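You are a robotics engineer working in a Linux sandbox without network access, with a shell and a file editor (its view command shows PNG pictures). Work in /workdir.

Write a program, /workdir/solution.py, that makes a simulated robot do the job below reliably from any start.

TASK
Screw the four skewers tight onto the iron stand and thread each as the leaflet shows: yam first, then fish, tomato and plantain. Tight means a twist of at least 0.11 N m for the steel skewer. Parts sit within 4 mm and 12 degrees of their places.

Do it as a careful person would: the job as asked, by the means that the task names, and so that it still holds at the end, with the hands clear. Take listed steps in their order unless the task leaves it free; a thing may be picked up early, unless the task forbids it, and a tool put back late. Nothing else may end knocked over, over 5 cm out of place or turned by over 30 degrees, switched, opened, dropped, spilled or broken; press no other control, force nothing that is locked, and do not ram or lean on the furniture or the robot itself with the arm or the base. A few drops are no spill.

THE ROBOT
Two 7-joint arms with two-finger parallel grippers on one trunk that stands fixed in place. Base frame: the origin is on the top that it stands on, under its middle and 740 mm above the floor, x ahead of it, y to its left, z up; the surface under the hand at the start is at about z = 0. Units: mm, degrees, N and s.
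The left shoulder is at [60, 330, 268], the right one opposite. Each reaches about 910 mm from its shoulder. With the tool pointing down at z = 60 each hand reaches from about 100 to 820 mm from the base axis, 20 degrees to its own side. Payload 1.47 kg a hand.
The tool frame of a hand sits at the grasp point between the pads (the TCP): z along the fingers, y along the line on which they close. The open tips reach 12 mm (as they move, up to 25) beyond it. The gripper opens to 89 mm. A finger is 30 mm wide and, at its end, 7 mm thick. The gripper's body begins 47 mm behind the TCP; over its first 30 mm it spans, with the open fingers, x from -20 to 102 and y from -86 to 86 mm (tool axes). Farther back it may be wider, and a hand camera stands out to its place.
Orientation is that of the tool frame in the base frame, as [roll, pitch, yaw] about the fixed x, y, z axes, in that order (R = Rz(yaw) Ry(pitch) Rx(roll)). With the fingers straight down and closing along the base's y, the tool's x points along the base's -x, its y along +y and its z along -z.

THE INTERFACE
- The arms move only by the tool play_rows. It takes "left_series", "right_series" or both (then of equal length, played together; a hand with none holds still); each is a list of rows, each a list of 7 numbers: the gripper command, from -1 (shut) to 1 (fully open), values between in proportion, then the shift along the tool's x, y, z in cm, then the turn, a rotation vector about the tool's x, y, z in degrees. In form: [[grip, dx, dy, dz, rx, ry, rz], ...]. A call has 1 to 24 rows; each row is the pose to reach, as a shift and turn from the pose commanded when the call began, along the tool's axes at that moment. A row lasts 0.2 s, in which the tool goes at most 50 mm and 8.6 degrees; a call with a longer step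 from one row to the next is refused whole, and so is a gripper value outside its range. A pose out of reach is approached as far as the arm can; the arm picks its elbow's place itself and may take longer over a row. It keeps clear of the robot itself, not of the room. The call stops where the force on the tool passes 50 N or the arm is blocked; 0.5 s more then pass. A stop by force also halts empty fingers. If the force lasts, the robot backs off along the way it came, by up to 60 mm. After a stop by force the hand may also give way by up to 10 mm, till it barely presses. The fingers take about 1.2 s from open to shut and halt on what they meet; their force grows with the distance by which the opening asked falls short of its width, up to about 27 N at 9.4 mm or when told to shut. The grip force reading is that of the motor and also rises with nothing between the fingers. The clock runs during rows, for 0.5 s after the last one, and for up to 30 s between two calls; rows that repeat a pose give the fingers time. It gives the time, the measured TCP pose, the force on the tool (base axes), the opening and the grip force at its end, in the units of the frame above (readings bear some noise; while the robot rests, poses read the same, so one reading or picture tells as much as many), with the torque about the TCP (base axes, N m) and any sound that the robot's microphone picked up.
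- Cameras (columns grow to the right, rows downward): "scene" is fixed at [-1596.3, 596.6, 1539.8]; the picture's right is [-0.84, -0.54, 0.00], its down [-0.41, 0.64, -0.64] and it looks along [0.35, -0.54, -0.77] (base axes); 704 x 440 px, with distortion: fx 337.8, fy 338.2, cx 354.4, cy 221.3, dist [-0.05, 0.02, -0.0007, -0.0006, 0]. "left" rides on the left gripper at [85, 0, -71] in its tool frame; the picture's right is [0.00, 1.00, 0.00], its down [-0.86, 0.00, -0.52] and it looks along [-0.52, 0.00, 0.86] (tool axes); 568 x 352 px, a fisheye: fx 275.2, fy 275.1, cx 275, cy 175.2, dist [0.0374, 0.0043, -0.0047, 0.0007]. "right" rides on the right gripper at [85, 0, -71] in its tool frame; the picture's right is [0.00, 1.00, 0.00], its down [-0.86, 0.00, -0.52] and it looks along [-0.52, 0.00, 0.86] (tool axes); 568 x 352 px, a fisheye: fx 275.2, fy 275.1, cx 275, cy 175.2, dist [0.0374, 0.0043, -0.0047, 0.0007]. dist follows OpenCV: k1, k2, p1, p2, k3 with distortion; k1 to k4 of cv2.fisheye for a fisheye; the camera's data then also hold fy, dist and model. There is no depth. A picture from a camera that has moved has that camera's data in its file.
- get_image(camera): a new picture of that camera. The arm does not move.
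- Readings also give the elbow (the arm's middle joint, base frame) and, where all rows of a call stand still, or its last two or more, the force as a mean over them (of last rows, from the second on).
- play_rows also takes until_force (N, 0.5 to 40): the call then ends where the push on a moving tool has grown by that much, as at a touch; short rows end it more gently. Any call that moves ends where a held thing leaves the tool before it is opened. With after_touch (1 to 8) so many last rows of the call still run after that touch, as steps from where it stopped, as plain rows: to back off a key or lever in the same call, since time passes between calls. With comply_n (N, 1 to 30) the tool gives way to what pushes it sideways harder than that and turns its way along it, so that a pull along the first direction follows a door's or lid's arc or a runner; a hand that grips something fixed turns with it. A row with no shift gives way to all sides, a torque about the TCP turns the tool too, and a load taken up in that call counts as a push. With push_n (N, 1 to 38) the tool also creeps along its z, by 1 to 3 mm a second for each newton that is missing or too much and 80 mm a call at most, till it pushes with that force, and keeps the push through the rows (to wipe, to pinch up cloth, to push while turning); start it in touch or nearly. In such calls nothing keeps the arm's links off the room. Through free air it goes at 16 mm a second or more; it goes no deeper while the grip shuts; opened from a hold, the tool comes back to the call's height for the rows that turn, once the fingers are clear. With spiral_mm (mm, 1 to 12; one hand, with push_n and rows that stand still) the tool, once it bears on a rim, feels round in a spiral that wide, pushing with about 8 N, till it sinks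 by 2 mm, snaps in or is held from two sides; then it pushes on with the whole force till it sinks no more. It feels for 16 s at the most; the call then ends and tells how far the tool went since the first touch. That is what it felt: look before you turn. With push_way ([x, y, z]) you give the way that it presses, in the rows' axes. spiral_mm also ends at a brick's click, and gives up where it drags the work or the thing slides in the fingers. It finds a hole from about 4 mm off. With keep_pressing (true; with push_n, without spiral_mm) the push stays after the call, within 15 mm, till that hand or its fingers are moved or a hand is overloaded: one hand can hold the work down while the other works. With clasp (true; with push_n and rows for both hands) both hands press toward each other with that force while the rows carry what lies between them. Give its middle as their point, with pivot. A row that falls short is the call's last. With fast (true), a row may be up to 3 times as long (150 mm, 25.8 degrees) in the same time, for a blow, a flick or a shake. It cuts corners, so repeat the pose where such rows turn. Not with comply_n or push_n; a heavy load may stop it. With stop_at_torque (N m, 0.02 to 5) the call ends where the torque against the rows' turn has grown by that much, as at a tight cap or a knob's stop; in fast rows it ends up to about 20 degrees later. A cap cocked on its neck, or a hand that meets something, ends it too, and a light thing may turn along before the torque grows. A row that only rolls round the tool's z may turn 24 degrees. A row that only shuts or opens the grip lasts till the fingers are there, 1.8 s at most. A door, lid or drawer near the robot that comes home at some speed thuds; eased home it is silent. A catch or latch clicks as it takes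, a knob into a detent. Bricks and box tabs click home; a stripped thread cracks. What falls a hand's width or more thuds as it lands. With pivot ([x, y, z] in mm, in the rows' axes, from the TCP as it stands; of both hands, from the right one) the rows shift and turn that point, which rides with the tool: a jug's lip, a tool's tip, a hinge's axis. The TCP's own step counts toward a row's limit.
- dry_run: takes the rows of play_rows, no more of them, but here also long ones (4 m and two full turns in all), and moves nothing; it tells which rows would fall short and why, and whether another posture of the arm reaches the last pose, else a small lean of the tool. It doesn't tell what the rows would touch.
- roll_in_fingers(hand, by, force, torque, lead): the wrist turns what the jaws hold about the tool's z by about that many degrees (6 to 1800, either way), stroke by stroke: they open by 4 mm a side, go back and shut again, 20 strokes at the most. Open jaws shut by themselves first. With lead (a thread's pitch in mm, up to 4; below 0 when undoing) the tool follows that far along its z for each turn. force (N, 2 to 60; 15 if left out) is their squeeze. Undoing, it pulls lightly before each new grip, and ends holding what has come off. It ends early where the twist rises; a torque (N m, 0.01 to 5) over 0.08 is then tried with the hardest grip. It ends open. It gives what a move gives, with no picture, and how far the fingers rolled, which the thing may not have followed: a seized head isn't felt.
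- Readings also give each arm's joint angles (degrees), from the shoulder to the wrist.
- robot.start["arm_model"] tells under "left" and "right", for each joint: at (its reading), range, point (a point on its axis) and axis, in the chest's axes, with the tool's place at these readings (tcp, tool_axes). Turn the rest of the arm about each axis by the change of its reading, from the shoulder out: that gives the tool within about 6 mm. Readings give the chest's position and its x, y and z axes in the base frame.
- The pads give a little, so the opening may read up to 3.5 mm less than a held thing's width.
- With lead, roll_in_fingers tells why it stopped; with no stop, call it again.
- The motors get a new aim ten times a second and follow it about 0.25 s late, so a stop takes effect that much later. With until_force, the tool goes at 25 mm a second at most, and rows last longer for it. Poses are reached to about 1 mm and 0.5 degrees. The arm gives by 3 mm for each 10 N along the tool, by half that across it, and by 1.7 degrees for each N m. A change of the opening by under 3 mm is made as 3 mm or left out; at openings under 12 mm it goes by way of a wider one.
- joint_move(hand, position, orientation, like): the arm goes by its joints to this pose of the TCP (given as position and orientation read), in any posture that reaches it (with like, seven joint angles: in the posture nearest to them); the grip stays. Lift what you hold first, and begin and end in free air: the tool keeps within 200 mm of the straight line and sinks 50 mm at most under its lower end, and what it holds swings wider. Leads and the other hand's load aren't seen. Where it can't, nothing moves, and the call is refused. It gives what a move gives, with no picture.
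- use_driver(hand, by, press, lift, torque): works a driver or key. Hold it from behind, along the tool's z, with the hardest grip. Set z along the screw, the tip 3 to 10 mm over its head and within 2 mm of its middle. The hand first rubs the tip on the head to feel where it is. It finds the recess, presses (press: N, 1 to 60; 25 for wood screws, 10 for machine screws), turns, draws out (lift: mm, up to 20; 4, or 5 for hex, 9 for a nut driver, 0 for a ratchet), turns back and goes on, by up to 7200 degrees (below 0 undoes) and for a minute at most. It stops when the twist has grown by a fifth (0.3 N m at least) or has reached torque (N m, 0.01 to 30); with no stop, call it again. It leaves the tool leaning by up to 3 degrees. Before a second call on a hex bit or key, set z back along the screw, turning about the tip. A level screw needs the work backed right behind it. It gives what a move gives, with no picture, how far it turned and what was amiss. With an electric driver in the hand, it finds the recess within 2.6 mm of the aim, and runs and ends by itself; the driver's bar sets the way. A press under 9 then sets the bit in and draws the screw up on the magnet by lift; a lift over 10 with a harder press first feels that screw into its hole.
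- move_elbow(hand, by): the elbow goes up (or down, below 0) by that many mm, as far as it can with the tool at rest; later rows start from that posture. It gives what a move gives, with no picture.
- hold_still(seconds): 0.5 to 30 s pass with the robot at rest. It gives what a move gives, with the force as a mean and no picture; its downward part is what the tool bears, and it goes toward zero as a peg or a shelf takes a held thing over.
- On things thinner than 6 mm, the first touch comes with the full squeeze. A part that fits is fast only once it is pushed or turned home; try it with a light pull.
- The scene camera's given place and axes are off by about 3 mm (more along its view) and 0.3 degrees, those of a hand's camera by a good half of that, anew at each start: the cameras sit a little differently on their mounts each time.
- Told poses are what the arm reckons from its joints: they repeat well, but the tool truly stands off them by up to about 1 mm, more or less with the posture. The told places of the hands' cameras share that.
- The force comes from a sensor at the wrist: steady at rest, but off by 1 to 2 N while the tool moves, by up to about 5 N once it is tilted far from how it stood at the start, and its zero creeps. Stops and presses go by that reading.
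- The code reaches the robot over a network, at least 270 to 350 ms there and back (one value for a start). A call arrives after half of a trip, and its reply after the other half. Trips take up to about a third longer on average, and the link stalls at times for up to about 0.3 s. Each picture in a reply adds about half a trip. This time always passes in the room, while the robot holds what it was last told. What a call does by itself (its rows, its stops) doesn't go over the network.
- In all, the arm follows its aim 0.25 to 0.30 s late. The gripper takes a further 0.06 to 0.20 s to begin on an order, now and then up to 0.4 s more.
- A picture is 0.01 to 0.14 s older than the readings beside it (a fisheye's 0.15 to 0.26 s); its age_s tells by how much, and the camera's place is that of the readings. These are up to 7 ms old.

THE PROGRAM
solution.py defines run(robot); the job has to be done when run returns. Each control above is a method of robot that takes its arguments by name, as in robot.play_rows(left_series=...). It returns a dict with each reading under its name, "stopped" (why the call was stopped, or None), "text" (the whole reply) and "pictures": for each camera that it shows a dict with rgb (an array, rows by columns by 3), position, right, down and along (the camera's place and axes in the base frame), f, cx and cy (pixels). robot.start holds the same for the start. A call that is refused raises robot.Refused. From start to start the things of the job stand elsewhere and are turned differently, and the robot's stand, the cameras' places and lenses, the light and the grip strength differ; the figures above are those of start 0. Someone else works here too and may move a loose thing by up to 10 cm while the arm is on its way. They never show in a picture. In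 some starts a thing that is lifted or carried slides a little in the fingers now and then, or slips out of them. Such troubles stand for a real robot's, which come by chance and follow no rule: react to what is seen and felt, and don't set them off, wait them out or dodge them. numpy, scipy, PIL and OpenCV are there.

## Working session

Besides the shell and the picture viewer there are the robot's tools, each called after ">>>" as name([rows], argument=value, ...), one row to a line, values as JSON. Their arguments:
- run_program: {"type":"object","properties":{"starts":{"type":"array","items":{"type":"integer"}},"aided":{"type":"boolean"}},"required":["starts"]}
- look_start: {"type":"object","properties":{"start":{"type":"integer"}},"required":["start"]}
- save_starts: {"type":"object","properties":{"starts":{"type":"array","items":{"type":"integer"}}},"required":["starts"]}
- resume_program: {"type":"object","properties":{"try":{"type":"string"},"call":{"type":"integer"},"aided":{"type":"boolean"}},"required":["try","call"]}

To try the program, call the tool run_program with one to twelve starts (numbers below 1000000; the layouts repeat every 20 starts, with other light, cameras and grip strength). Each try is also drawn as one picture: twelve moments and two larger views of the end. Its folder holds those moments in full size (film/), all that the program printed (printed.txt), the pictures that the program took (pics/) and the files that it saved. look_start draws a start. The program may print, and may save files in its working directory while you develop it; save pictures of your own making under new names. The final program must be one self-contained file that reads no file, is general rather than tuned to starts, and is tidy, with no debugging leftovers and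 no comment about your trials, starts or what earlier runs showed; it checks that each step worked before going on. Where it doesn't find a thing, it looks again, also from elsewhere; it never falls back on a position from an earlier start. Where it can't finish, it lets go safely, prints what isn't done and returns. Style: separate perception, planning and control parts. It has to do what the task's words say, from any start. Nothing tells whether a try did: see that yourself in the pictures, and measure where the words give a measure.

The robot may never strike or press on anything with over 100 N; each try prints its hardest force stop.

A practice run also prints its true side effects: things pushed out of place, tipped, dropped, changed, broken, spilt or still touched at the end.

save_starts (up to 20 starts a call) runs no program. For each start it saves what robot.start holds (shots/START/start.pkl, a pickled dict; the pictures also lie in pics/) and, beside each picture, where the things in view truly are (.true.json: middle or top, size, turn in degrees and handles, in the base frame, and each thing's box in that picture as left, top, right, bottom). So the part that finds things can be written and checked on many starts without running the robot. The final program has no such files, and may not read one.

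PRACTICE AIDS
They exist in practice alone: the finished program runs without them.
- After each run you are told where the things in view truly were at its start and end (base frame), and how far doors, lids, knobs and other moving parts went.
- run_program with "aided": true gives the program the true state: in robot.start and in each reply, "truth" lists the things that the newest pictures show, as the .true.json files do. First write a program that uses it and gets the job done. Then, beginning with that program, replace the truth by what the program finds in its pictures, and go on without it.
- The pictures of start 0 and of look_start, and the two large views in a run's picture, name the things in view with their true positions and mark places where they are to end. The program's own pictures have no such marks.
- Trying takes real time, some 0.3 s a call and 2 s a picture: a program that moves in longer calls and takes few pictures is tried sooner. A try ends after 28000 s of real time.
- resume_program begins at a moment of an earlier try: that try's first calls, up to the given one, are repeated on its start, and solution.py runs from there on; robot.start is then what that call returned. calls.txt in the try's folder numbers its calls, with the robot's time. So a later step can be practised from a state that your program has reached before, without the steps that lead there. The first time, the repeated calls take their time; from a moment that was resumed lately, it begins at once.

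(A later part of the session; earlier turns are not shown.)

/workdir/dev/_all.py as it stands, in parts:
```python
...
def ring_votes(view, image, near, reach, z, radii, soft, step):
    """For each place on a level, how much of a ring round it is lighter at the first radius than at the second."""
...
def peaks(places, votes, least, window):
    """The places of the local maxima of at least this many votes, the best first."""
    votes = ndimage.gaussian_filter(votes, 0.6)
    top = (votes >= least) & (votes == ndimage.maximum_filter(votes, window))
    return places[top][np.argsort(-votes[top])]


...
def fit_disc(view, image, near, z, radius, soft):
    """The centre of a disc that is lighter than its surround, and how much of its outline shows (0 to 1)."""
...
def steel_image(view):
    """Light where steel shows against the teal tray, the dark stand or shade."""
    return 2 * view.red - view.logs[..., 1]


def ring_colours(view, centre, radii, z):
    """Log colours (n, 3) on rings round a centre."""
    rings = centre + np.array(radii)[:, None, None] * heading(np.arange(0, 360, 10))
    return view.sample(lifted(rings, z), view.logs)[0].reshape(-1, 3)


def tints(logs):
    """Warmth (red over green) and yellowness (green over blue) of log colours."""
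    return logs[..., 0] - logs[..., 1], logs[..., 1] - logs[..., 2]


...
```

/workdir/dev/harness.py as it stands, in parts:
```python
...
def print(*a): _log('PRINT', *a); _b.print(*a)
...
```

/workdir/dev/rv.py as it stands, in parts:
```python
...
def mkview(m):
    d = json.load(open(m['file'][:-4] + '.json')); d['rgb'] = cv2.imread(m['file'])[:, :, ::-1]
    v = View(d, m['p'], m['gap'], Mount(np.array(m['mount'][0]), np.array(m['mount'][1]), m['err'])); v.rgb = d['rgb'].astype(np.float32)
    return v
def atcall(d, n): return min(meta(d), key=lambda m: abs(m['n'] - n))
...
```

```bash
cd /workdir && sed -n '8,26p;178,192p' runs/019_start420/log.txt | cut -c1-330; echo; sed -n '60,72p' runs/019_start425/log.txt | cut -c1-330; echo; sed -n '98,128p' runs/019_start427/log.txt | cut -c1-330; echo;  sed -n '1,18p;226,236p' runs/019_start430/log.txt | cut -c1-700
```

```text
 149.0 #75 spin_down (left, 2, 6) -> None pos [ 212.5 -196.5  106.1] F [0.1 0.1 0.2] gap 16.0 sq 0.0 q [ 78  23  -5 108   3  49 -18]
 163.9 #83 turn_foot (left, [ 212.7 -196.6], (20.00)) -> 0.08 
 173.4 #90 turn_foot (left, [ 212.7 -196.6], (4.00, 4.00, 4.00)) -> 0.25 
 178.5 #93 tighten (left, 2) -> 0.25 
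 185.5 #97 sight_stand (left) -> None [ 246.9 -154. ] 6.00 err [-0.1  0. ] 0.0
 189.9 #100 confirm (left, sk@[337.   86.7] q0.97) -> True 
 199.5 #106 grip_rod (left, sk@[337.   86.7] q0.97) -> [-0.4  0.  90.7] pos [337.4  86.6  94.7] F [-0.1  0.1  0.1] gap 4.8 sq 26.2 q [ 61  -6 -20 148  -3  38 -46]
 201.6 #107 STOP stopped in row 3 (left hand): the held thing left the tool; the commanded pose is now the measured one
 201.6 #107 PRINT Setback: the left hand stopped in row 3 (left hand): the held thing left the tool; the commanded pose is now the measured one.
 215.2 #117 survey (right) -> None 18: (fish@[ 197.7 -312.4]/-3 q1.52, fish@[ 255.5 -312.1]/0 q1.57, fish@[ 313.6 -312. ]/0 q1.67, fish@[ 371.3 -312. ]/-3 q1.71, plantain@[272.8 144.5]/0 q1.89, plantain@[273.  202.7]/0 q1.90, plantain@[273.1  86.2]/0 q1.94, plantain@[291.8  17.1]/0 q1.93, sk@[337.2 202.7] q0.87, sk@[337.5 144.8]
 224.8 #122 survey (left) -> None 19: (fish@[ 197.7 -312.4]/-3 q1.52, fish@[ 255.5 -312.1]/0 q1.57, fish@[ 313.6 -312. ]/0 q1.67, fish@[ 371.3 -312. ]/-3 q1.71, plantain@[272.5 144.8]/0 q1.89, plantain@[272.6 202.9]/0 q1.86, plantain@[272.7  86.6]/0 q1.93, plantain@[291.7  17.7]/0 q1.91, sk@[336.9 202.9] q0.90, sk@[337.2  86.7] 
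 229.1 #125 confirm (left, sk@[337.2  86.3] q0.94) -> True 
 238.7 #131 grip_rod (left, sk@[337.2  86.3] q0.94) -> [-0.2 -0.  90.6] pos [337.4  86.   94.6] F [0.  0.3 0.2] gap 4.8 sq 25.9 q [ 62  -6 -21 148  -4  38 -46]
 244.7 #135 stand_is_in_place (left, view) -> True 
 250.9 #137 feel_down (left, [-0.2 -0.  90.6], [ 289.7 -188.6]) -> 18.90 pos [ 289.8 -188.8  109.5] F [-0.1  0.5 -0.1] gap 4.8 sq 26.5 q [ 73  26  -8 103   4  52 -27]
 315.8 #164 spin_down (left, 3, 6) -> None pos [ 289.4 -189.6  106.1] F [ 0.   0.1 -0.1] gap 16.0 sq 0.0 q [ 71  26  -5 103   3  51 -26]
 332.2 #172 turn_foot (left, [ 289.7 -188.6], (20.00)) -> 0.05 
 341.8 #179 turn_foot (left, [ 289.7 -188.6], (4.00, 4.00, 4.00)) -> 0.18 
 346.9 #182 tighten (left, 3) -> 0.18 
1152.5 #634 hole_in_hand (left, plantain@[272.7 146.2]/0 q1.92) -> [-1.2  0.   6.1] pos [272.5 145.3  30.1] F [0.4 0.  0.6] gap 31.6 sq 5.0 q [149  46 -94 161  69  50 -97]
1158.2 #637 slide_of_held ([-1.2  0.   6.1]) -> (0.26, 1.00) 
1158.2 #637 stand_is_in_place (left, view) -> True 
1172.5 #647 lower_over_tip (left, [-1.2  0.  26.4], 127.86) -> True pos [ 289.7 -189.1  128.5] F [0.3 0.5 0.6] gap 31.6 sq 5.8 q [122  56 -78  98  57  75 -52]
1175.6 #650 shows_on_skewer (plantain, [ 289.4 -188.9], 120.00) -> 0.99 
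1175.6 #650 sits_on_skewer (left, 3, plantain) -> True 
1181.3 #653 confirm (left, plantain@[272.4 203.8]/0 q1.95) -> True 
1194.5 #661 PRINT Setback: the fingers closed on no plantain.
1208.3 #671 survey (right) -> None 2: (plantain@[272.4 203.8]/0 q1.95, plantain@[291.7  17.7]/0 q1.91)
1217.6 #676 survey (left) -> None 2: (plantain@[229.8 175.7]/0 q1.88, plantain@[291.6  18.8]/0 q1.88)
1221.9 #679 confirm (left, plantain@[292.2  18.4]/0 q1.97) -> True 
1229.4 #683 grip_piece (left, Grip(plantain@[292.2  18.4]/0 q1.97 60 lean 0 open 47)) -> None pos [292.4  17.7  37.4] F [0.2 0.2 1.1] gap 31.6 sq 7.0 q [ 135   39  -78  141   58   47 -108]
1230.7 #685 hole_in_hand (left, plantain@[292.2  18.4]/0 q1.97) -> [-0.7  0.  13.4] pos [292.6  17.7  37.4] F [0.2 0.2 0.8] gap 31.6 sq 6.4 q [ 135   39  -78  141   58   47 -108]
1235.3 #688 slide_of_held ([-0.7  0.  13.4]) -> (-1.45, 1.00) 
1235.3 #688 stand_is_in_place (left, view) -> True 

 664.0 #341 slide_of_held ([ 0.9 -0.   5.6]) -> (-0.45, 0.99) 
 664.0 #341 stand_is_in_place (left, view) -> True 
 670.5 #343 lower_over_tip (left, [ 0.9  0.  27.6], 100.00) -> True pos [ 278.3 -160.2  100. ] F [ 0.2 -0.4  0. ] gap 30.4 sq 6.0 q [-64 -36 122 109  37  56 -39]
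 673.9 #346 shows_on_skewer (yam, [ 279.  -161.5], 54.00) -> 1.00 
 673.9 #346 sits_on_skewer (left, 1, yam) -> True 
 679.0 #349 confirm (left, yam@[255.9 153.9]/0 q1.94) -> True 
 690.0 #356 PRINT Setback: the fingers closed on no yam.
 704.3 #366 survey (right) -> None 13: (fish@[ 251.9 -360.3]/-6 q1.33, fish@[ 309.3 -368.2]/-9 q1.48, fish@[ 366.9 -376.3]/-9 q1.49, fish@[ 424.5 -384.3]/-9 q1.52, plantain@[320.8 155.3]/0 q1.90, plantain@[322.1  97.2]/0 q1.95, plantain@[333.5 -22.3]/0 q1.94, plantain@[340.2  39.1]/0 q1.88, tomato@[ 242.6 -425.9]/0 q1.89, tomato
 713.9 #371 survey (left) -> None 13: (fish@[ 251.9 -360.3]/-6 q1.33, fish@[ 309.3 -368.2]/-9 q1.48, fish@[ 366.9 -376.3]/-9 q1.49, fish@[ 424.5 -384.3]/-9 q1.52, plantain@[319.5 156.2]/0 q1.90, plantain@[321.   97.6]/0 q1.96, plantain@[332.6 -21. ]/0 q1.94, plantain@[339.1  40.6]/0 q1.87, tomato@[ 242.6 -425.9]/0 q1.89, tomato@
 719.8 #374 confirm (left, yam@[276.7  99.7]/3 q1.97) -> True 
 725.5 #377 grip_piece (left, Grip(yam@[276.7  99.7]/3 q1.97 3 lean 0 open 45)) -> None pos [276.2 100.   31.4] F [ 0.7 -0.3  0. ] gap 30.0 sq 5.8 q [  18   -4   30  160    5   23 -134]
 726.8 #379 hole_in_hand (left, yam@[276.7  99.7]/3 q1.97) -> [-0.4 -0.   5.4] pos [276.2 100.   31.4] F [ 0.7 -0.4  0.2] gap 30.0 sq 5.0 q [  18   -4   30  160    5   23 -134]
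 732.0 #382 slide_of_held ([-0.4 -0.   5.4]) -> (-0.19, 0.98) 

 825.1 #441 sits_on_skewer (right, 3, fish) -> True 
 830.6 #444 confirm (right, fish@[ 254.  -357.4]/0 q1.69) -> True 
 837.6 #448 grip_piece (right, Grip(fish@[ 254.  -357.4]/0 q1.69 -180 lean -12 open 43)) -> None pos [ 257.4 -357.8   33.3] F [ 0.7 -0.3  0.7] gap 30.8 sq 10.1 q [ 11 -20 -22 172 -15  39   4]
 847.4 #453 set_down (right, Pose([ 314.9 -358.3   33.6] -180 -12)) -> None pos [ 314.6 -358.7  192.5] F [ 0.6 -0.4  0.3] gap 44.4 sq 0.1 q [ 13 -32 -16 150  -9  74   3]
 847.4 #453 bring_within_reach (right, Grip(fish@[ 254.  -357.4]/0 q1.69 -180 lean -12 open 43)) -> None 
 852.5 #456 confirm (right, fish@[ 311.1 -358.4]/-3 q1.70) -> True 
 865.2 #464 PRINT Setback: the fingers closed on no fish.
 875.2 #472 survey (right) -> None 10: (fish@[ 195.5 -356.4]/0 q1.50, fish@[ 250.  -372.9]/-3 q1.59, plantain@[262.7 -34.5]/0 q1.94, plantain@[272.4  36.8]/0 q1.88, plantain@[272.5 152.6]/0 q1.91, plantain@[272.6  94.7]/0 q1.95, tomato@[ 193.9 -422.8]/0 q1.94, tomato@[ 252.2 -423.7]/0 q1.96, tomato@[ 310. -425.]/0 q1.97, tomato@
 884.9 #477 survey (left) -> None 10: (fish@[ 195.5 -356.4]/0 q1.50, fish@[ 250.  -372.9]/-3 q1.59, plantain@[262.  -33.6]/0 q1.94, plantain@[271.1 153.5]/0 q1.90, plantain@[271.2  95.7]/0 q1.95, plantain@[271.7  37.7]/0 q1.88, tomato@[ 193.9 -422.8]/0 q1.94, tomato@[ 252.2 -423.7]/0 q1.96, tomato@[ 310. -425.]/0 q1.97, tomato@[
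 893.9 #481 confirm (right, fish@[ 250.8 -372.9]/0 q1.70) -> True 
 899.7 #484 grip_piece (right, Grip(fish@[ 250.8 -372.9]/0 q1.70 -180 lean -12 open 43)) -> None pos [ 253.6 -373.2   33.5] F [ 0.8 -0.4  0.1] gap 31.3 sq 3.7 q [  7 -20 -21 172 -16  40   0]
 909.4 #489 set_down (right, Pose([ 314.9 -358.3   33.6] -180 -12)) -> None pos [ 314.6 -359.3  192.6] F [ 0.8 -0.5  0.1] gap 45.2 sq 0.1 q [ 12 -32 -16 149  -9  74   3]
 909.4 #489 bring_within_reach (right, Grip(fish@[ 250.8 -372.9]/0 q1.70 -180 lean -12 open 43)) -> None 
 914.5 #492 confirm (right, fish@[ 310.6 -358.5]/-3 q1.69) -> True 
 923.4 #497 grip_piece (right, Grip(fish@[ 310.6 -358.5]/-3 q1.69 -93 lean 0 open 43)) -> None pos [ 311.3 -358.6   31.2] F [ 0.6 -0.2  0.1] gap 28.4 sq 4.9 q [ 33 -20 -50 171 -35  27 -70]
 924.6 #499 hole_in_hand (right, fish@[ 310.6 -358.5]/-3 q1.69) -> [ 0.  -0.   6.2] pos [ 311.3 -358.6   31.2] F [ 0.4 -0.3  0.1] gap 28.4 sq 4.7 q [ 33 -20 -50 171 -35  27 -70]
 929.7 #502 slide_of_held ([ 0.  -0.   6.2]) -> (0.22, 0.97) 
 929.7 #502 stand_is_in_place (right, view) -> True 
 936.0 #504 lower_over_tip (right, [ 0.   0.  27.4], 100.00) -> True pos [ 239.4 -133.6   99.8] F [ 0.7 -0.2 -0.3] gap 28.4 sq 4.6 q [ 48 -29   0 167   0  42 -28]
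 939.3 #507 shows_on_skewer (fish, [ 239.8 -133.1], 75.00) -> 1.00 
 939.3 #507 sits_on_skewer (right, 1, fish) -> True 
 944.7 #510 confirm (right, fish@[ 196.3 -356.2]/0 q1.65) -> True 
 950.4 #513 grip_piece (right, Grip(fish@[ 196.3 -356.2]/0 q1.65 -180 lean -24 open 43)) -> None pos [ 202.3 -356.4   35.8] F [0.7 0.1 0.5] gap 31.6 sq 3.0 q [ 10 -21 -20 172 -12  52   3]
 952.6 #515 STOP stopped in row 1 (right hand): the held thing left the tool; the commanded pose is now the measured one
 952.6 #515 PRINT Setback: the right hand stopped in row 1 (right hand): the held thing left the tool; the commanded pose is now the measured one.
 964.4 #523 survey (right) -> None 9: (fish@[ 196.8 -357. ]/0 q1.49, plantain@[262.  -33.6]/0 q1.94, plantain@[271.1 153.5]/0 q1.90, plantain@[271.2  95.7]/0 q1.95, plantain@[271.7  37.7]/0 q1.88, tomato@[ 194.1 -422.5]/0 q1.93, tomato@[ 252.  -423.7]/0 q1.97, tomato@[ 309.8 -424.7]/0 q1.97, tomato@[ 368.1 -426.2]/0 q1.99)
 973.9 #528 survey (left) -> None 9: (fish@[ 196.8 -357. ]/0 q1.49, plantain@[262.2 -33.9]/0 q1.94, plantain@[271.3  95.6]/0 q1.95, plantain@[271.3 153.7]/0 q1.91, plantain@[271.7  37.4]/0 q1.88, tomato@[ 194.1 -422.5]/0 q1.93, tomato@[ 252.  -423.7]/0 q1.97, tomato@[ 309.8 -424.7]/0 q1.97, tomato@[ 368.1 -426.2]/0 q1.99)
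 983.3 #532 confirm (right, fish@[ 197.1 -357.2]/-3 q1.65) -> True 
 989.0 #535 grip_piece (right, Grip(fish@[ 197.1 -357.2]/-3 q1.65 -183 lean -24 open 43)) -> None pos [ 203.1 -357.4   35.2] F [ 0.3 -0.4  0.3] gap 31.6 sq 2.6 q [ 10 -20 -21 172 -12  52   4]
 999.0 #540 set_down (right, Pose([ 317.1 -358.9   34.9] -183 -24)) -> None pos [ 316.6 -359.4  192.4] F [ 0.7 -0.1 -0.1] gap 45.2 sq 0.0 q [ 13 -20 -17 140  -5  82   3]
 999.0 #540 bring_within_reach (right, Grip(fish@[ 197.1 -357.2]/-3 q1.65 -183 lean -24 open 43)) -> None 

  26.7 #15 calibrate (right, [ 287.4 -169.2]) -> None [ 285.3 -172.2] 3.00 err [-0.7 -0.2] 0.0 mount [ 0.3 -2.1 -2.9  0.2 -0.1 -0.1]
  52.5 #29 calibrate (left, [ 287.4 -169.2]) -> None [ 285.5 -172.8] 2.75 err [-0.5 -0.8] -0.2 mount [ 1.5  0.3 -2.8  0.   0.   0. ]
  52.5 #29 first_look () -> None 20: (fish@[ 246.7 -365.8]/6 q1.34, fish@[ 304.7 -368.8]/-3 q1.51, fish@[ 362.6 -371.6]/-3 q1.52, fish@[ 420.6 -374.8]/-6 q1.56, plantain@[311.   22.9]/0 q1.88, plantain@[313.3 -35.4]/0 q1.95, plantain@[322.5 152.2]/0 q1.91, plantain@[323.4  94. ]/0 q1.95, sk@[386.6  93.9] q0.88, sk@[386.6 151.8] q0.81, sk@[387.   35.8] q0.79, sk@[387.3 -22.5] q0.63, tomato@[ 243.3 -431.9]/0 q1.93, tomato@[ 301.3 -435. ]/0 q1.94, tomato@[ 359.3 -438. ]/0 q1.95, tomato@[ 417.4 -441.1]/0 q1.92, yam@[259.   35.4]/3 q1.89, yam@[259.1 151.8]/0 q1.92, yam@[259.3  93.8]/6 q1.95, yam@[259.4 -22.6]/3 q1.94)
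  61.2 #33 confirm (left, sk@[387.3 -22.5] q0.97) -> True 
  70.9 #39 grip_rod (left, sk@[387.3 -22.5] q0.97) -> [-1.   0.  90.9] pos [387.2 -22.6  94.9] F [ 0.1 -0.2  0.2] gap 4.8 sq 26.4 q [ 15  15  33 124 -12  43 -34]
  76.5 #43 stand_is_in_place (left, view) -> True 
  82.7 #45 feel_down (left, [-1.   0.  90.9], [ 248.6 -213.5]) -> 19.00 pos [ 248.4 -214.5  109.9] F [0.1 0.2 0.1] gap 4.8 sq 26.5 q [ 40  33  36  99 -23  55  -4]
 143.8 #72 spin_down (left, 2, 6) -> None pos [ 247.9 -213.4  106.1] F [ 0.1 -0.3  0. ] gap 16.1 sq 0.1 q [ 42  32  34 100 -21  55  -5]
 159.7 #81 turn_foot (left, [ 248.6 -213.5], (20.00)) -> 0.09 
 169.0 #88 turn_foot (left, [ 248.6 -213.5], (4.00, 4.00, 4.00)) -> 0.14 
 178.2 #95 turn_foot (left, [ 248.6 -213.5], (4.00, 4.00, 4.00)) -> 0.24 
 183.2 #98 tighten (left, 2) -> 0.24 
 190.1 #102 sight_stand (left) -> None [ 285.5 -173.1] 3.00 err [-0.5 -0.1] 0.0
 194.4 #105 PRINT A part is no longer where it was seen; looking for it again.
 200.8 #110 survey (left) -> None 19: (fish@[ 246.7 -365.8]/6 q1.34, fish@[ 304.7 -368.8]/-3 q1.51, fish@[ 362.6 -371.6]/-3 q1.52, fish@[ 420.6 -374.8]/-6 q1.56, plantain@[311.   22.8]/0 q1.89, plantain@[313.5 -35.6]/0 q1.94, plantain@[322.6 151.8]/0 q1.91, plantain@[323.5  93.8]/0 q1.95, sk@[386.7 151.8] q0.83, sk@[386.8  35.6] q0.77, sk@[387.   93.9] q0.84, tomato@[ 243.3 -431.9]/0 q1.93, tomato@[ 301.3 -435. ]/0 q1.94, tomato@[ 359.3 -438. ]/0 q1.95, tomato@[ 417.4 -441.1]/0 q1.92, yam@[259.   35.2]/3 q1.88, yam@[259.3  93.8]/3 q1.96, yam@[259.3 -22.5]/0 q1.94, yam@[259.3 151.7]/0 q1.92)
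 200.8 #110 confirm (left, sk@[387.   35.8] q0.79) -> False 
 204.4 #113 PRINT A part is no longer where it was seen; looking for it again.
 210.8 #118 survey (left) -> None 20: (fish@[ 246.7 -365.8]/6 q1.34, fish@[ 304.7 -368.8]/-3 q1.51, fish@[ 362.6 -371.6]/-3 q1.52, fish@[ 420.6 -374.8]/-6 q1.56, plantain@[310.9  22.6]/0 q1.89, plantain@[313.4 -35.7]/0 q1.94, plantain@[322.6 151.8]/0 q1.91, plantain@[323.3  94.1]/0 q1.95, sk@[386.5  93.6] q0.87, sk@[386.7  35.7] q0.83, sk@[386.7 151.9] q0.80, sk@[409.6 164.7] q0.59, tomato@[ 243.3 -431.9]/0 q1.93, tomato@[ 301.3 -435. ]/0 q1.94, tomato@[ 359.3 -438. ]/0 q1.95, tomato@[ 417.4 -441.1]/0 q1.92, yam@[258.8  35.2]/0 q1.89, yam@[259.2  93.8]/6 q1.95, yam@[259.2 -22.7]/3 q1.92, yam@[259.2 151.7]/0 q1.92)
1193.4 #746 lower_over_tip (right, [ 0.3  0.  26.4], 102.90) -> True pos [ 244.8 -136.   101.9] F [ 0.3 -0.7  0.6] gap 27.6 sq 6.7 q [ 52 -29  -6 166  -5  43 -43]
1196.7 #749 shows_on_skewer (tomato, [ 244.5 -135.6], 100.00) -> 0.91 
1196.7 #749 sits_on_skewer (right, 1, tomato) -> True 
1210.1 #755 sight_stand (left) -> None [ 286.  -173.2] 3.00 err [ 0.  -0.2] 0.0
1214.5 #758 confirm (left, plantain@[312.7 -34.7]/0 q1.98) -> True 
1225.3 #765 PRINT Setback: the fingers closed on no plantain.
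1240.2 #775 survey (right) -> None 8: (fish@[ 246.9 -365.2]/0 q1.33, plantain@[311.   23.4]/0 q1.89, plantain@[312.7 -34.7]/0 q1.98, plantain@[322.3 152.7]/0 q1.91, plantain@[323.3  94.4]/0 q1.95, sk@[386.6 152.9] q0.82, tomato@[ 243.4 -431.3]/0 q1.94, yam@[258.9  35.9]/3 q1.88)
1249.5 #780 survey (left) -> None 8: (fish@[ 246.9 -365.2]/0 q1.33, plantain@[266.2 -12. ]/0 q1.94, plantain@[310.9  23.2]/0 q1.89, plantain@[322.4 152.4]/0 q1.91, plantain@[323.2  94.7]/0 q1.95, sk@[386.5 152.5] q0.82, tomato@[ 243.4 -431.3]/0 q1.94, yam@[259.   35.8]/3 q1.87)
1253.6 #783 confirm (left, plantain@[322.8  94.7]/0 q1.95) -> True 
1259.3 #786 grip_piece (left, Grip(plantain@[322.8  94.7]/0 q1.95 90 lean 0 open 47)) -> None pos [322.9  95.4  30.4] F [-1.  -0.6 -0.4] gap 31.9 sq 4.9 q [  0   3  41 153  -6  24 -44]
1260.5 #788 hole_in_hand (left, plantain@[322.8  94.7]/0 q1.95) -> [0.9 0.  6.4] pos [322.9  95.4  30.4] F [-1.  -0.6 -0.2] gap 31.9 sq 4.9 q [  0   3  41 153  -6  24 -44]
```

```bash
cd /workdir && sed -n '105,112p' runs/019_start420/calls.txt | cut -c1-420; echo; sed -n '513,519p' runs/019_start427/calls.txt | cut -c1-420; python3 dev/rv.py 019_start430:105,113,253,333
```

```text
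105 199.5 s play_rows
106 199.8 s get_image
107 201.6 s play_rows
108 202.8 s play_rows
109 203.8 s play_rows
110 205.1 s play_rows
111 208.0 s play_rows
112 210.0 s play_rows

513 950.4 s play_rows
514 951.7 s play_rows
515 952.6 s play_rows
516 953.7 s play_rows
517 955.4 s play_rows
518 959.0 s play_rows
519 959.4 s get_image
/workdir/runs/019_start430/pics/131_left.png confirm [387.2  35.3 175. ]
/workdir/runs/019_start430/pics/140_left.png confirm [387.1  35.8 175.1]
/workdir/runs/019_start430/pics/294_left.png confirm [387.4  93.8 175.2]
/workdir/runs/019_start430/pics/379_left.png confirm [387.1 152.9 175.3]
```

View /workdir/pics/a.png

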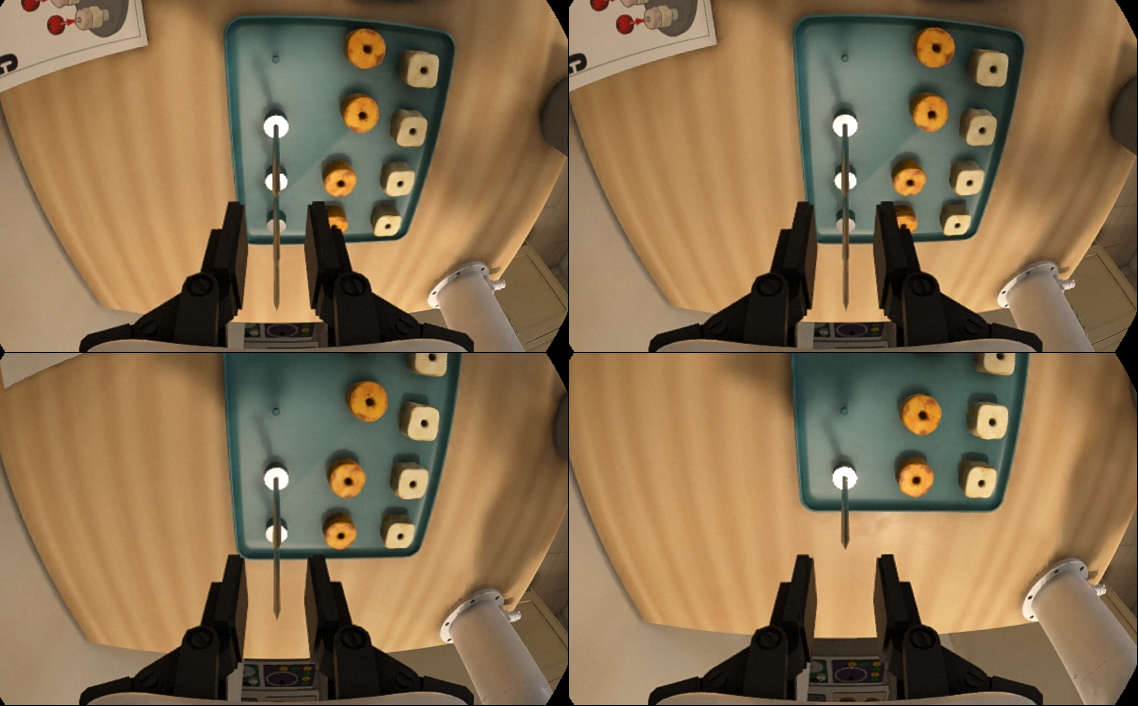

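```bash
cd /workdir && cat > dev/t1.py <<'E'
from rv import *
for n in (105,113,253,333):
    m=atcall('019_start430',n); v=mkview(m)
    steel,z=steel_image(v),20
    places,votes=ring_votes(v,steel,m['p'],90,z,(8,14),0.35,1.5)
    for g in peaks(places,votes,0.2,13):
        c,q=fit_disc(v,steel,g,z,11,0.25)
        w,y=tints(np.median(ring_colours(v,c,[6.,8.],z),0))
        ar=tints(ring_colours(v,c,[15.],z))[0]
        print(n,g,c,'votes %.2f q %.2f w %.2f y %.2f around %.2f %.2f'%(votes.max(),q,w,y,np.percentile(ar,75),np.median(ar)), np.exp(np.median(ring_colours(v,c,[6.,8.],z),0)), np.exp(np.median(ring_colours(v,c,[15.],z),0)))
E
cd dev && python3 t1.py
```

```text
105 [387.2  36.8] [386.8  36.1] votes 1.00 q 0.97 w 0.00 y 0.00 around -0.05 -0.07 [260.52 260.45 259.48] [114.52 120.72 107.42]
105 [387.2  95.3] [386.51  94.8 ] votes 1.00 q 0.78 w 0.02 y 0.05 around -0.08 -0.11 [244.45 240.77 229.72] [101.55 108.55  96.31]
105 [322.7  81.8] [322.7  81.6] votes 1.00 q 0.60 w 0.54 y 0.90 around 0.37 0.31 [185.71 108.36  43.89] [109.34  95.86  64.29]
105 [316.7  12.8] [317.3  12.7] votes 1.00 q 0.65 w 0.47 y 1.13 around 0.41 0.04 [193.41 120.79  38.85] [74.12 77.13 58.26]
105 [298.7 -42.7] [300.4  -42.21] votes 1.00 q 0.56 w 0.48 y 0.82 around 0.47 -0.22 [154.16  95.08  41.75] [44.67 56.88 37.75]
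105 [322.7 -41.2] [321.9 -41.6] votes 1.00 q 0.57 w 0.50 y 1.22 around 0.47 0.21 [174.88 106.49  31.34] [73.2  72.93 33.35]
105 [408.2 -41.2] [409.6 -42. ] votes 1.00 q 0.53 w -0.21 y 0.09 around -0.19 -0.34 [ 82.84 102.7   93.98] [57.71 81.26 76.7 ]
105 [408.2  17.3] [409.2  17.3] votes 1.00 q 0.40 w -0.06 y 0.10 around -0.06 -0.08 [144.19 153.12 138.17] [119.45 125.79 113.54]
105 [408.2  75.8] [408.5   79.69] votes 1.00 q 0.39 w -0.09 y 0.10 around -0.08 -0.09 [131.29 143.53 130.33] [109.97 120.01 106.83]
105 [411.2  -3.7] [410.8   -1.41] votes 1.00 q 0.40 w -0.08 y 0.10 around -0.09 -0.11 [136.79 148.65 134.96] [109.41 124.26 113.54]
105 [411.2  53.3] [411.3  50.8] votes 1.00 q 0.40 w -0.06 y 0.10 around -0.05 -0.07 [138.57 147.49 132.92] [108.82 117.58 104.93]
105 [436.7 -29.2] [436.4 -27. ] votes 1.00 q 0.36 w 0.26 y 0.43 around 0.29 0.27 [184.16 142.25  92.87] [171.97 130.82  90.01]
105 [315.2  35.3] [315.11  34.99] votes 1.00 q 0.31 w 0.39 y 0.73 around 0.38 -0.07 [204.83 138.06  66.79] [121.59 127.56 101.08]
105 [301.7  33.8] [301.9  33.7] votes 1.00 q 0.31 w 0.35 y 0.69 around 0.38 -0.08 [186.21 131.74  66.07] [117.66 121.33  83.82]
105 [322.7  54.8] [322.1  54.4] votes 1.00 q 0.27 w -0.10 y 0.11 around -0.08 -0.11 [123.16 136.   122.07] [108.22 124.01 111.12]
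105 [436.7  35.3] [436.   35.7] votes 1.00 q 0.35 w 0.25 y 0.37 around 0.26 0.24 [194.01 151.23 104.04] [193.33 147.06  97.81]
105 [436.7  48.8] [435.9  46.8] votes 1.00 q 0.34 w 0.25 y 0.38 around 0.26 0.24 [193.02 150.51 102.73] [191.68 148.7   98.46]
105 [436.7  18.8] [436.   21.6] votes 1.00 q 0.33 w 0.25 y 0.38 around 0.27 0.25 [192.74 150.48 102.68] [191.13 145.98  96.48]
105 [436.7  63.8] [435.9  63.8] votes 1.00 q 0.33 w 0.25 y 0.37 around 0.26 0.24 [192.51 150.48 103.59] [190.37 147.22  98.52]
105 [435.2  80.3] [435.7   81.79] votes 1.00 q 0.33 w 0.25 y 0.38 around 0.26 0.25 [189.66 147.59 101.3 ] [188.62 146.83  99.28]
105 [435.2  96.8] [435.5  99.4] votes 1.00 q 0.33 w 0.25 y 0.39 around 0.26 0.24 [188.94 146.49  99.62] [187.75 146.41  98.96]
105 [373.7 -41.2] [375.4 -42.2] votes 1.00 q 0.30 w -0.23 y 0.09 around -0.18 -0.23 [ 83.4  105.34  96.58] [76.95 98.29 89.91]
105 [373.7  65.3] [373.9  67.6] votes 1.00 q 0.31 w -0.13 y 0.10 around -0.08 -0.14 [117.97 134.7  121.78] [113.05 131.85 119.04]
105 [411.2 107.3] [410.6 104.7] votes 1.00 q 0.30 w -0.11 y 0.11 around -0.09 -0.14 [120.87 135.3  121.48] [105.27 116.3  103.92]
105 [373.7 122.3] [374.  122.8] votes 1.00 q 0.33 w -0.11 y 0.10 around -0.10 -0.11 [123.01 137.17 124.  ] [121.89 136.09 122.98]
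105 [379.7   3.8] [380.7   5.1] votes 1.00 q 0.23 w -0.09 y 0.10 around -0.09 -0.10 [135.24 147.87 134.02] [131.74 144.19 130.93]
105 [348.2 -42.7] [347.61 -43.  ] votes 1.00 q 0.28 w -0.21 y 0.10 around -0.15 -0.19 [79.23 97.48 88.4 ] [70.57 82.45 74.32]
105 [384.2 -11.2] [383.2 -10.4] votes 1.00 q 0.21 w -0.11 y 0.10 around -0.11 -0.12 [134.17 149.15 135.22] [121.27 136.75 124.27]
105 [336.2  -6.7] [337.7  -4.1] votes 1.00 q 0.18 w -0.15 y 0.10 around -0.13 -0.14 [108.69 126.58 114.6 ] [103.47 120.09 108.11]
105 [354.2  89.3] [352.2  89. ] votes 1.00 q 0.21 w -0.09 y 0.11 around -0.02 -0.10 [126.37 138.59 124.38] [121.09 131.62 119.32]
113 [387.1  35.8] [387.   35.6] votes 1.00 q 0.97 w 0.00 y 0.00 around -0.03 -0.07 [260.37 259.93 258.64] [112.32 116.95 104.09]
113 [388.6  94.3] [387.59  93.9 ] votes 1.00 q 0.84 w 0.02 y 0.05 around -0.08 -0.12 [239.96 235.18 224.18] [102.75 108.47  97.66]
113 [322.6  82.3] [324.61  80.99] votes 1.00 q 0.61 w 0.47 y 1.11 around 0.37 0.19 [157.31  97.83  32.39] [93.47 80.61 58.44]
113 [318.1  13.3] [317.51  12.8 ] votes 1.00 q 0.66 w 0.46 y 1.15 around 0.40 0.04 [191.93 121.49  38.55] [72.11 75.4  55.23]
113 [300.1 -42.2] [302.3 -43.1] votes 1.00 q 0.54 w 0.52 y 0.90 around 0.47 -0.13 [150.46  89.65  36.6 ] [46.49 58.81 36.47]
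113 [322.6 -42.2] [322.5 -41.1] votes 1.00 q 0.56 w 0.49 y 1.25 around 0.47 0.14 [170.61 104.46  29.81] [72.63 74.99 35.91]
113 [409.6 -39.2] [410.3 -41.8] votes 1.00 q 0.51 w -0.23 y 0.09 around -0.21 -0.37 [79.17 99.15 90.5 ] [53.82 79.58 74.65]
113 [408.1  16.3] [409.8   19.79] votes 1.00 q 0.40 w -0.05 y 0.10 around -0.06 -0.08 [140.7  148.44 134.47] [116.35 121.21 108.43]
113 [408.1  73.3] [409.8  74.9] votes 1.00 q 0.38 w -0.08 y 0.10 around -0.08 -0.10 [130.16 141.26 128.3 ] [106.81 116.64 105.69]
113 [411.1  53.8] [410.8  54.7] votes 1.00 q 0.40 w -0.07 y 0.11 around -0.06 -0.08 [135.99 145.6  130.9 ] [107.49 113.45 101.08]
113 [436.6 -27.2] [436.4 -27.4] votes 1.00 q 0.36 w 0.26 y 0.42 around 0.29 0.27 [177.79 137.42  90.21] [166.38 126.63  87.01]
113 [322.6 107.8] [324.5 108. ] votes 1.00 q 0.31 w 0.37 y 0.56 around 0.36 0.09 [198.52 136.48  78.2 ] [121.58 128.53  76.2 ]
113 [301.6  32.8] [299.8  30.8] votes 1.00 q 0.30 w 0.38 y 0.75 around 0.41 -0.09 [184.23 126.38  59.62] [108.18 116.94  76.54]
113 [313.6  35.8] [316.4  34.2] votes 1.00 q 0.32 w 0.41 y 0.72 around 0.39 -0.06 [200.42 133.01  64.84] [119.94 125.67  93.77]
113 [436.6  47.8] [435.9  44.7] votes 1.00 q 0.34 w 0.25 y 0.39 around 0.26 0.24 [188.14 146.65  99.73] [186.3  144.37  95.88]
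113 [436.6  31.3] [436.    33.41] votes 1.00 q 0.34 w 0.25 y 0.38 around 0.26 0.25 [188.79 147.31 101.15] [187.23 142.59  94.37]
113 [322.6  53.8] [322.89  53.9 ] votes 1.00 q 0.26 w -0.10 y 0.11 around -0.08 -0.10 [120.27 132.44 118.68] [105.36 124.16 110.52]
113 [436.6  61.3] [436.   63.4] votes 1.00 q 0.34 w 0.24 y 0.38 around 0.26 0.25 [187.21 146.57 100.04] [186.33 144.    95.85]
113 [436.6  94.3] [435.6  95.8] votes 1.00 q 0.34 w 0.25 y 0.39 around 0.26 0.25 [184.87 143.39  97.44] [183.3  141.21  96.39]
113 [411.1 107.8] [411.   103.91] votes 1.00 q 0.33 w -0.12 y 0.11 around -0.09 -0.15 [118.   132.6  119.09] [102.08 114.37 102.86]
113 [373.6 121.3] [373.9  122.61] votes 1.00 q 0.33 w -0.11 y 0.11 around -0.10 -0.11 [119.33 133.   119.56] [120.12 133.28 120.51]
113 [373.6  95.8] [374.3  94.1] votes 1.00 q 0.34 w -0.11 y 0.10 around 0.10 -0.11 [122.75 136.41 123.55] [113.38 127.72 116.27]
113 [373.6  65.8] [374.2   67.49] votes 1.00 q 0.31 w -0.12 y 0.09 around -0.09 -0.14 [115.58 130.89 119.16] [110.34 127.77 116.6 ]
113 [373.6 -42.2] [372.8 -42.6] votes 1.00 q 0.27 w -0.22 y 0.09 around -0.17 -0.22 [ 84.17 104.46  95.3 ] [78.13 97.48 88.96]
113 [384.1 -10.7] [384.5 -10.5] votes 1.00 q 0.23 w -0.11 y 0.10 around -0.10 -0.12 [129.76 144.67 131.37] [115.23 131.48 120.  ]
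113 [379.6   5.8] [379.01   9.69] votes 1.00 q 0.22 w -0.09 y 0.10 around -0.09 -0.10 [131.32 143.4  130.32] [127.46 139.88 127.09]
113 [348.1 -42.2] [346.61 -43.1 ] votes 1.00 q 0.27 w -0.21 y 0.10 around -0.15 -0.19 [76.93 94.46 85.07] [69.78 79.92 72.09]
113 [352.6  83.8] [352.3  82.7] votes 1.00 q 0.20 w -0.10 y 0.10 around -0.05 -0.10 [118.84 131.15 118.36] [110.17 127.89 115.94]
113 [334.6  -7.7] [331.5  -8.4] votes 1.00 q 0.17 w -0.13 y 0.10 around -0.10 -0.14 [ 94.98 108.58  98.02] [91.32 95.85 85.44]
253 [387.4  95.3] [387.   94.4] votes 1.00 q 0.97 w 0.00 y 0.02 around -0.05 -0.06 [260.66 260.15 255.35] [113.9 119.7 107.1]
253 [387.4 152.3] [386.6 151.8] votes 1.00 q 0.78 w 0.06 y 0.07 around -0.01 -0.05 [223.56 211.4  197.98] [128.99 135.01 121.21]
253 [324.4 140.3] [323.3 139.9] votes 1.00 q 0.62 w 0.48 y 0.97 around 0.40 0.23 [150.87  93.04  35.28] [95.26 93.23 57.05]
253 [327.4  83.3] [325.41  82.71] votes 1.00 q 0.62 w 0.44 y 0.83 around 0.39 0.17 [191.94 123.51  53.89] [81.94 78.59 58.51]
253 [312.4 164.3] [314.2 164.5] votes 1.00 q 0.54 w 0.35 y 0.62 around 0.32 -0.11 [185.99 131.03  70.47] [108.01 108.9   67.92]
253 [321.4  21.8] [322.2  22.1] votes 1.00 q 0.52 w 0.45 y 1.27 around 0.47 -0.04 [186.34 119.31  33.52] [87.43 98.93 46.26]
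253 [409.9  26.3] [410.2  25.4] votes 1.00 q 0.40 w -0.18 y 0.09 around -0.16 -0.26 [ 92.04 110.44 101.26] [69.32 90.63 83.88]
253 [372.4 161.3] [372.9  163.69] votes 1.00 q 0.49 w -0.07 y 0.11 around 0.02 -0.08 [132.71 142.04 127.83] [113.34  93.43  66.99]
253 [408.4  75.8] [409.7   79.09] votes 1.00 q 0.38 w -0.06 y 0.10 around -0.05 -0.07 [136.51 145.12 131.3 ] [114.09 120.5  107.89]
253 [409.9 165.8] [409.5  162.41] votes 1.00 q 0.50 w -0.06 y 0.11 around -0.06 -0.32 [130.23 138.77 124.91] [61.29 87.04 81.07]
253 [321.4 110.3] [322.6 110.1] votes 1.00 q 0.35 w 0.26 y 0.36 around 0.38 -0.04 [160.78 123.41  86.39] [109.86 119.04  80.92]
253 [409.9 119.3] [411.  117.8] votes 1.00 q 0.40 w -0.07 y 0.10 around -0.07 -0.08 [134.87 143.95 129.86] [108.81 121.21 108.84]
253 [436.9  30.8] [436.5  29.2] votes 1.00 q 0.36 w 0.26 y 0.43 around 0.28 0.26 [160.92 123.5   80.41] [150.91 114.57  80.05]
253 [301.9  32.3] [300.   31.6] votes 1.00 q 0.32 w 0.35 y 0.86 around 0.43 -0.16 [170.85 120.09  51.05] [ 92.84 106.36  81.78]
253 [435.4  87.8] [435.9   84.51] votes 1.00 q 0.33 w 0.25 y 0.38 around 0.26 0.25 [178.1  138.15  94.58] [177.49 138.07  92.79]
253 [375.4  26.3] [374.9  28.4] votes 1.00 q 0.26 w -0.16 y 0.09 around -0.16 -0.19 [104.61 122.82 112.02] [ 93.22 113.64 104.21]
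253 [435.4 132.8] [435.6 134.6] votes 1.00 q 0.33 w 0.26 y 0.38 around 0.26 0.25 [180.63 138.74  95.31] [180.18 138.88  94.17]
253 [435.4 150.8] [435.4 151.4] votes 1.00 q 0.33 w 0.26 y 0.39 around 0.25 0.25 [180.96 139.11  94.4 ] [182.13 139.22  94.25]
253 [373.9 122.3] [374. 124.] votes 1.00 q 0.31 w -0.07 y 0.10 around -0.06 -0.08 [130.08 140.14 126.34] [126.48 136.83 123.02]
253 [321.4  57.8] [323.4  58.1] votes 1.00 q 0.26 w -0.14 y 0.10 around -0.13 -0.15 [102.34 118.29 106.71] [ 97.13 112.74 101.48]
253 [379.9  65.3] [379.31  68.89] votes 1.00 q 0.22 w -0.10 y 0.10 around -0.08 -0.11 [119.87 132.74 120.03] [115.94 129.57 117.46]
253 [373.9   6.8] [374.5   5.8] votes 1.00 q 0.16 w -0.27 y 0.10 around -0.22 -0.30 [69.14 90.13 81.72] [60.06 81.3  74.15]
253 [384.4  47.3] [384.8  48.1] votes 1.00 q 0.18 w -0.12 y 0.11 around -0.11 -0.13 [118.75 134.28 120.85] [112.46 127.84 116.22]
253 [351.4 135.8] [350.7 136.5] votes 1.00 q 0.18 w -0.08 y 0.10 around -0.03 -0.08 [121.27 131.48 118.67] [123.08 133.61 120.15]
333 [387.1 152.9] [386.8 152.5] votes 0.99 q 0.96 w -0.00 y 0.00 around -0.03 -0.04 [260.55 260.58 260.24] [146.03 152.34 136.88]
333 [321.1 167.9] [318.9 166. ] votes 0.99 q 0.55 w 0.37 y 0.50 around 0.32 -0.13 [205.02 141.73  85.82] [ 99.92 118.35  78.58]
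333 [325.6 140.9] [326.  140.9] votes 0.99 q 0.68 w 0.47 y 0.83 around 0.38 0.09 [192.35 120.51  52.8 ] [76.09 81.08 64.72]
333 [409.6 167.9] [409.6  164.21] votes 0.99 q 0.50 w -0.04 y 0.11 around -0.05 -0.27 [147.51 154.06 138.51] [ 77.45 103.08  94.77]
333 [333.1  94.4] [333.9   93.19] votes 0.99 q 0.43 w 0.42 y 1.13 around 0.41 -0.01 [211.7  139.06  44.96] [100.66 112.89  62.56]
333 [373.6 193.4] [374.19 193.6 ] votes 0.99 q 0.54 w 0.23 y 0.32 around 0.23 0.21 [217.65 173.36 125.71] [130.18 102.02  69.73]
333 [399.1 193.4] [397.3  193.71] votes 0.99 q 0.56 w 0.23 y 0.32 around 0.22 0.21 [214.32 170.52 123.6 ] [151.82 131.28  90.71]
333 [411.1 118.4] [410.8 116.7] votes 0.99 q 0.40 w -0.11 y 0.10 around -0.11 -0.14 [131.28 146.17 132.83] [104.79 121.02 110.44]
333 [408.1 128.9] [410.   125.01] votes 0.99 q 0.39 w -0.09 y 0.10 around -0.09 -0.12 [138.62 151.46 137.21] [111.33 124.79 113.33]
333 [411.1  92.9] [410.5  93.1] votes 0.99 q 0.36 w -0.18 y 0.09 around -0.16 -0.23 [102.87 123.23 112.63] [ 82.4  103.6   95.28]
333 [321.1 104.9] [321.   101.01] votes 0.99 q 0.36 w 0.45 y 1.10 around 0.40 0.21 [225.35 143.79  48.05] [146.51 118.52  69.42]
333 [436.6 101.9] [436.3  105.69] votes 0.99 q 0.36 w 0.26 y 0.41 around 0.27 0.25 [184.33 141.86  94.31] [176.33 134.87  95.53]
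333 [352.6 167.9] [351.8 166.9] votes 0.99 q 0.32 w -0.11 y 0.11 around -0.09 -0.11 [121.98 135.81 121.71] [113.51 120.72 107.81]
333 [309.1  95.9] [310.   95.5] votes 0.99 q 0.31 w 0.45 y 0.90 around 0.43 -0.20 [198.05 126.48  51.65] [ 90.9 112.1  91.4]
333 [342.1 193.4] [343.2 193.3] votes 0.99 q 0.33 w 0.18 y 0.29 around 0.21 0.18 [230.5  192.05 143.74] [223.51 180.63 134.01]
333 [330.1 193.4] [331.9 193.4] votes 0.99 q 0.33 w 0.19 y 0.28 around 0.20 0.18 [227.55 188.22 142.56] [225.99 183.41 133.06]
333 [313.6 193.4] [312.21 193.2 ] votes 0.99 q 0.33 w 0.22 y 0.31 around 0.21 0.20 [219.15 175.13 128.92] [218.09 174.87 124.15]
333 [373.6  85.4] [374.7  87.5] votes 0.99 q 0.25 w -0.19 y 0.09 around -0.17 -0.21 [104.22 126.22 115.56] [ 93.12 115.31 105.41]
333 [379.6 125.9] [378.6 128.1] votes 0.99 q 0.24 w -0.11 y 0.10 around -0.09 -0.11 [129.25 144.33 130.45] [126.   143.97 130.45]
333 [436.6  64.4] [436.9  61.3] votes 0.99 q 0.30 w 0.30 y 0.47 around 0.30 0.29 [106.38  78.86  49.36] [111.11  81.86  58.36]
333 [384.1 106.4] [385.9 106.7] votes 0.99 q 0.20 w -0.14 y 0.09 around -0.13 -0.14 [122.07 140.53 128.07] [109.64 127.96 116.25]
333 [342.1  64.4] [339.6  65.6] votes 0.99 q 0.22 w -0.28 y 0.10 around -0.23 -0.26 [66.41 87.66 79.11] [61.39 77.84 70.07]
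```

```bash
cd /workdir && cp solution.py dev/solution_ctx4.py && cat > solution.py <<'E'
import numpy as np
def show(tag, r):
    print(tag, r['t'], r['left_position'], r['left_orientation'], r['left_joint angles'], r['left_elbow'], r.get('stopped'), '|', r['text'][:300].replace('\n', ' / ') if 'elbow' in tag else '')
def run(robot):
    show('start', robot.start)
    show('elbow', robot.move_elbow(hand='left', by=300))
    show('rows', robot.play_rows(left_series=[[0.2,0,0,0,0,0,0]]*2))
    show('elbow', robot.move_elbow(hand='left', by=300))
    show('rows', robot.play_rows(left_series=[[0.2,0,0,-2,0,0,0]]*2))
E
grep -n "#26[01] " runs/019_start422/log.txt | cut -c1-200
```

```text
33: 502.7 #261 sight_stand (left) -> None [ 306.9 -187. ] 2.75 err [0.9 0. ] -0.2
```

>>> resume_program(try="019_start422", call=260)

```text
start 422: the program ran to its end; ended at 509 s after 4 calls; force stops 0; side effects: none; picture: runs/020_start422/film.png
truly, at the start (base frame, mm): iron skewer stand middle [306.0, -188.0, 13.0], turned -87.0 degrees; yam chunk middle [259.0, 152.0, 15.0], turned -90.0 degrees; fish chunk middle [246.0, -359.0, 15.0], turned -86.0 degrees; cherry tomato middle [251.0, -425.0, 17.0], turned -86.0 degrees; plantain chunk middle [323.0, 152.0, 14.0], turned -90.0 degrees; yam chunk middle [259.0, 94.0, 15.0], turned -90.0 degrees; fish chunk middle [304.0, -355.0, 15.0], turned -86.0 degrees; cherry tomato middle [309.0, -421.0, 17.0], turned -86.0 degrees; plantain chunk middle [323.0, 94.0, 14.0], turned -90.0 degrees; yam chunk middle [259.0, 36.0, 15.0], turned -90.0 degrees; fish chunk middle [362.0, -351.0, 15.0], turned -86.0 degrees; cherry tomato middle [367.0, -416.0, 17.0], turned -86.0 degrees; plantain chunk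 middle [341.0, 34.0, 14.0], turned 171.0 degrees; yam chunk middle [259.0, -22.0, 15.0], turned -90.0 degrees; fish chunk middle [420.0, -346.0, 15.0], turned -86.0 degrees; cherry tomato middle [425.0, -412.0, 17.0], turned -86.0 degrees
truly, at the end (base frame, mm): iron skewer stand middle [306.0, -187.0, 13.0], turned -87.0 degrees; yam chunk middle [259.0, 152.0, 15.0], turned -90.0 degrees; fish chunk middle [246.0, -359.0, 15.0], turned -86.0 degrees; cherry tomato middle [251.0, -425.0, 17.0], turned -86.0 degrees; plantain chunk middle [323.0, 152.0, 14.0], turned -90.0 degrees; yam chunk middle [259.0, 94.0, 15.0], turned -90.0 degrees; fish chunk middle [304.0, -355.0, 15.0], turned -86.0 degrees; cherry tomato middle [309.0, -421.0, 17.0], turned -86.0 degrees; plantain chunk middle [323.0, 94.0, 14.0], turned -90.0 degrees; yam chunk middle [259.0, 36.0, 15.0], turned -90.0 degrees; fish chunk middle [362.0, -351.0, 15.0], turned -86.0 degrees; cherry tomato middle [367.0, -416.0, 17.0], turned -86.0 degrees; plantain chunk middle [341.0, 34.0, 14.0], turned 171.0 degrees; yam chunk middle [259.0, -22.0, 15.0], turned -90.0 degrees; fish chunk middle [420.0, -346.0, 15.0], turned -86.0 degrees; cherry tomato middle [425.0, -412.0, 17.0], turned -86.0 degrees
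start 502.7 [307.4, -187.1, 192.6] [179.9, 0.0, -90.2] [13.0, 42.4, 70.1, 92.4, -40.9, 74.9, -0.5] [254.0, 234.0, 472.1] None | 
elbow 504.4 [306.9, -186.8, 192.2] [179.8, 0.0, -90.2] [39.7, 24.0, 29.7, 94.7, -12.7, 64.8, -17.5] [166.9, 207.0, 517.1] None | t: 504.4 / left_position: [306.9, -186.8, 192.2] / left_orientation: [179.8, 0.0, -90.2] / left_force: [0.3, 0.3, 0.2] / left_moment: [-0.05, 0.05, -0.01] / left_finger_gap: 35.9 / left_finger_force: 0.1 / left_joint angles: [39.7, 24.0, 29.7, 94.7, -12.7, 64.8, -17.5] / left_elbow: [166.9, 207.0, 517.1] / left hand 
rows 506.1 [307.0, -186.7, 192.1] [179.9, 0.0, -90.2] [39.6, 24.0, 29.8, 94.7, -12.8, 64.8, -17.4] [166.9, 207.0, 517.1] None | 
elbow 507.2 [307.0, -186.7, 192.1] [179.9, 0.0, -90.2] [39.6, 24.0, 29.8, 94.7, -12.8, 64.8, -17.4] [166.9, 207.0, 517.1] None | t: 507.2 / left_position: [307.0, -186.7, 192.1] / left_orientation: [179.9, 0.0, -90.2] / left_force: [0.5, 0.2, 0.1] / left_moment: [-0.04, 0.06, 0.0] / left_finger_gap: 53.0 / left_finger_force: 0.1 / left_joint angles: [39.6, 24.0, 29.8, 94.7, -12.8, 64.8, -17.4] / left_elbow: [166.9, 207.0, 517.1] / left hand ou
rows 508.5 [306.9, -186.9, 212.5] [179.9, 0.0, -90.2] [39.6, 23.1, 30.1, 92.6, -12.1, 67.7, -17.9] [164.1, 210.0, 520.0] None |
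```

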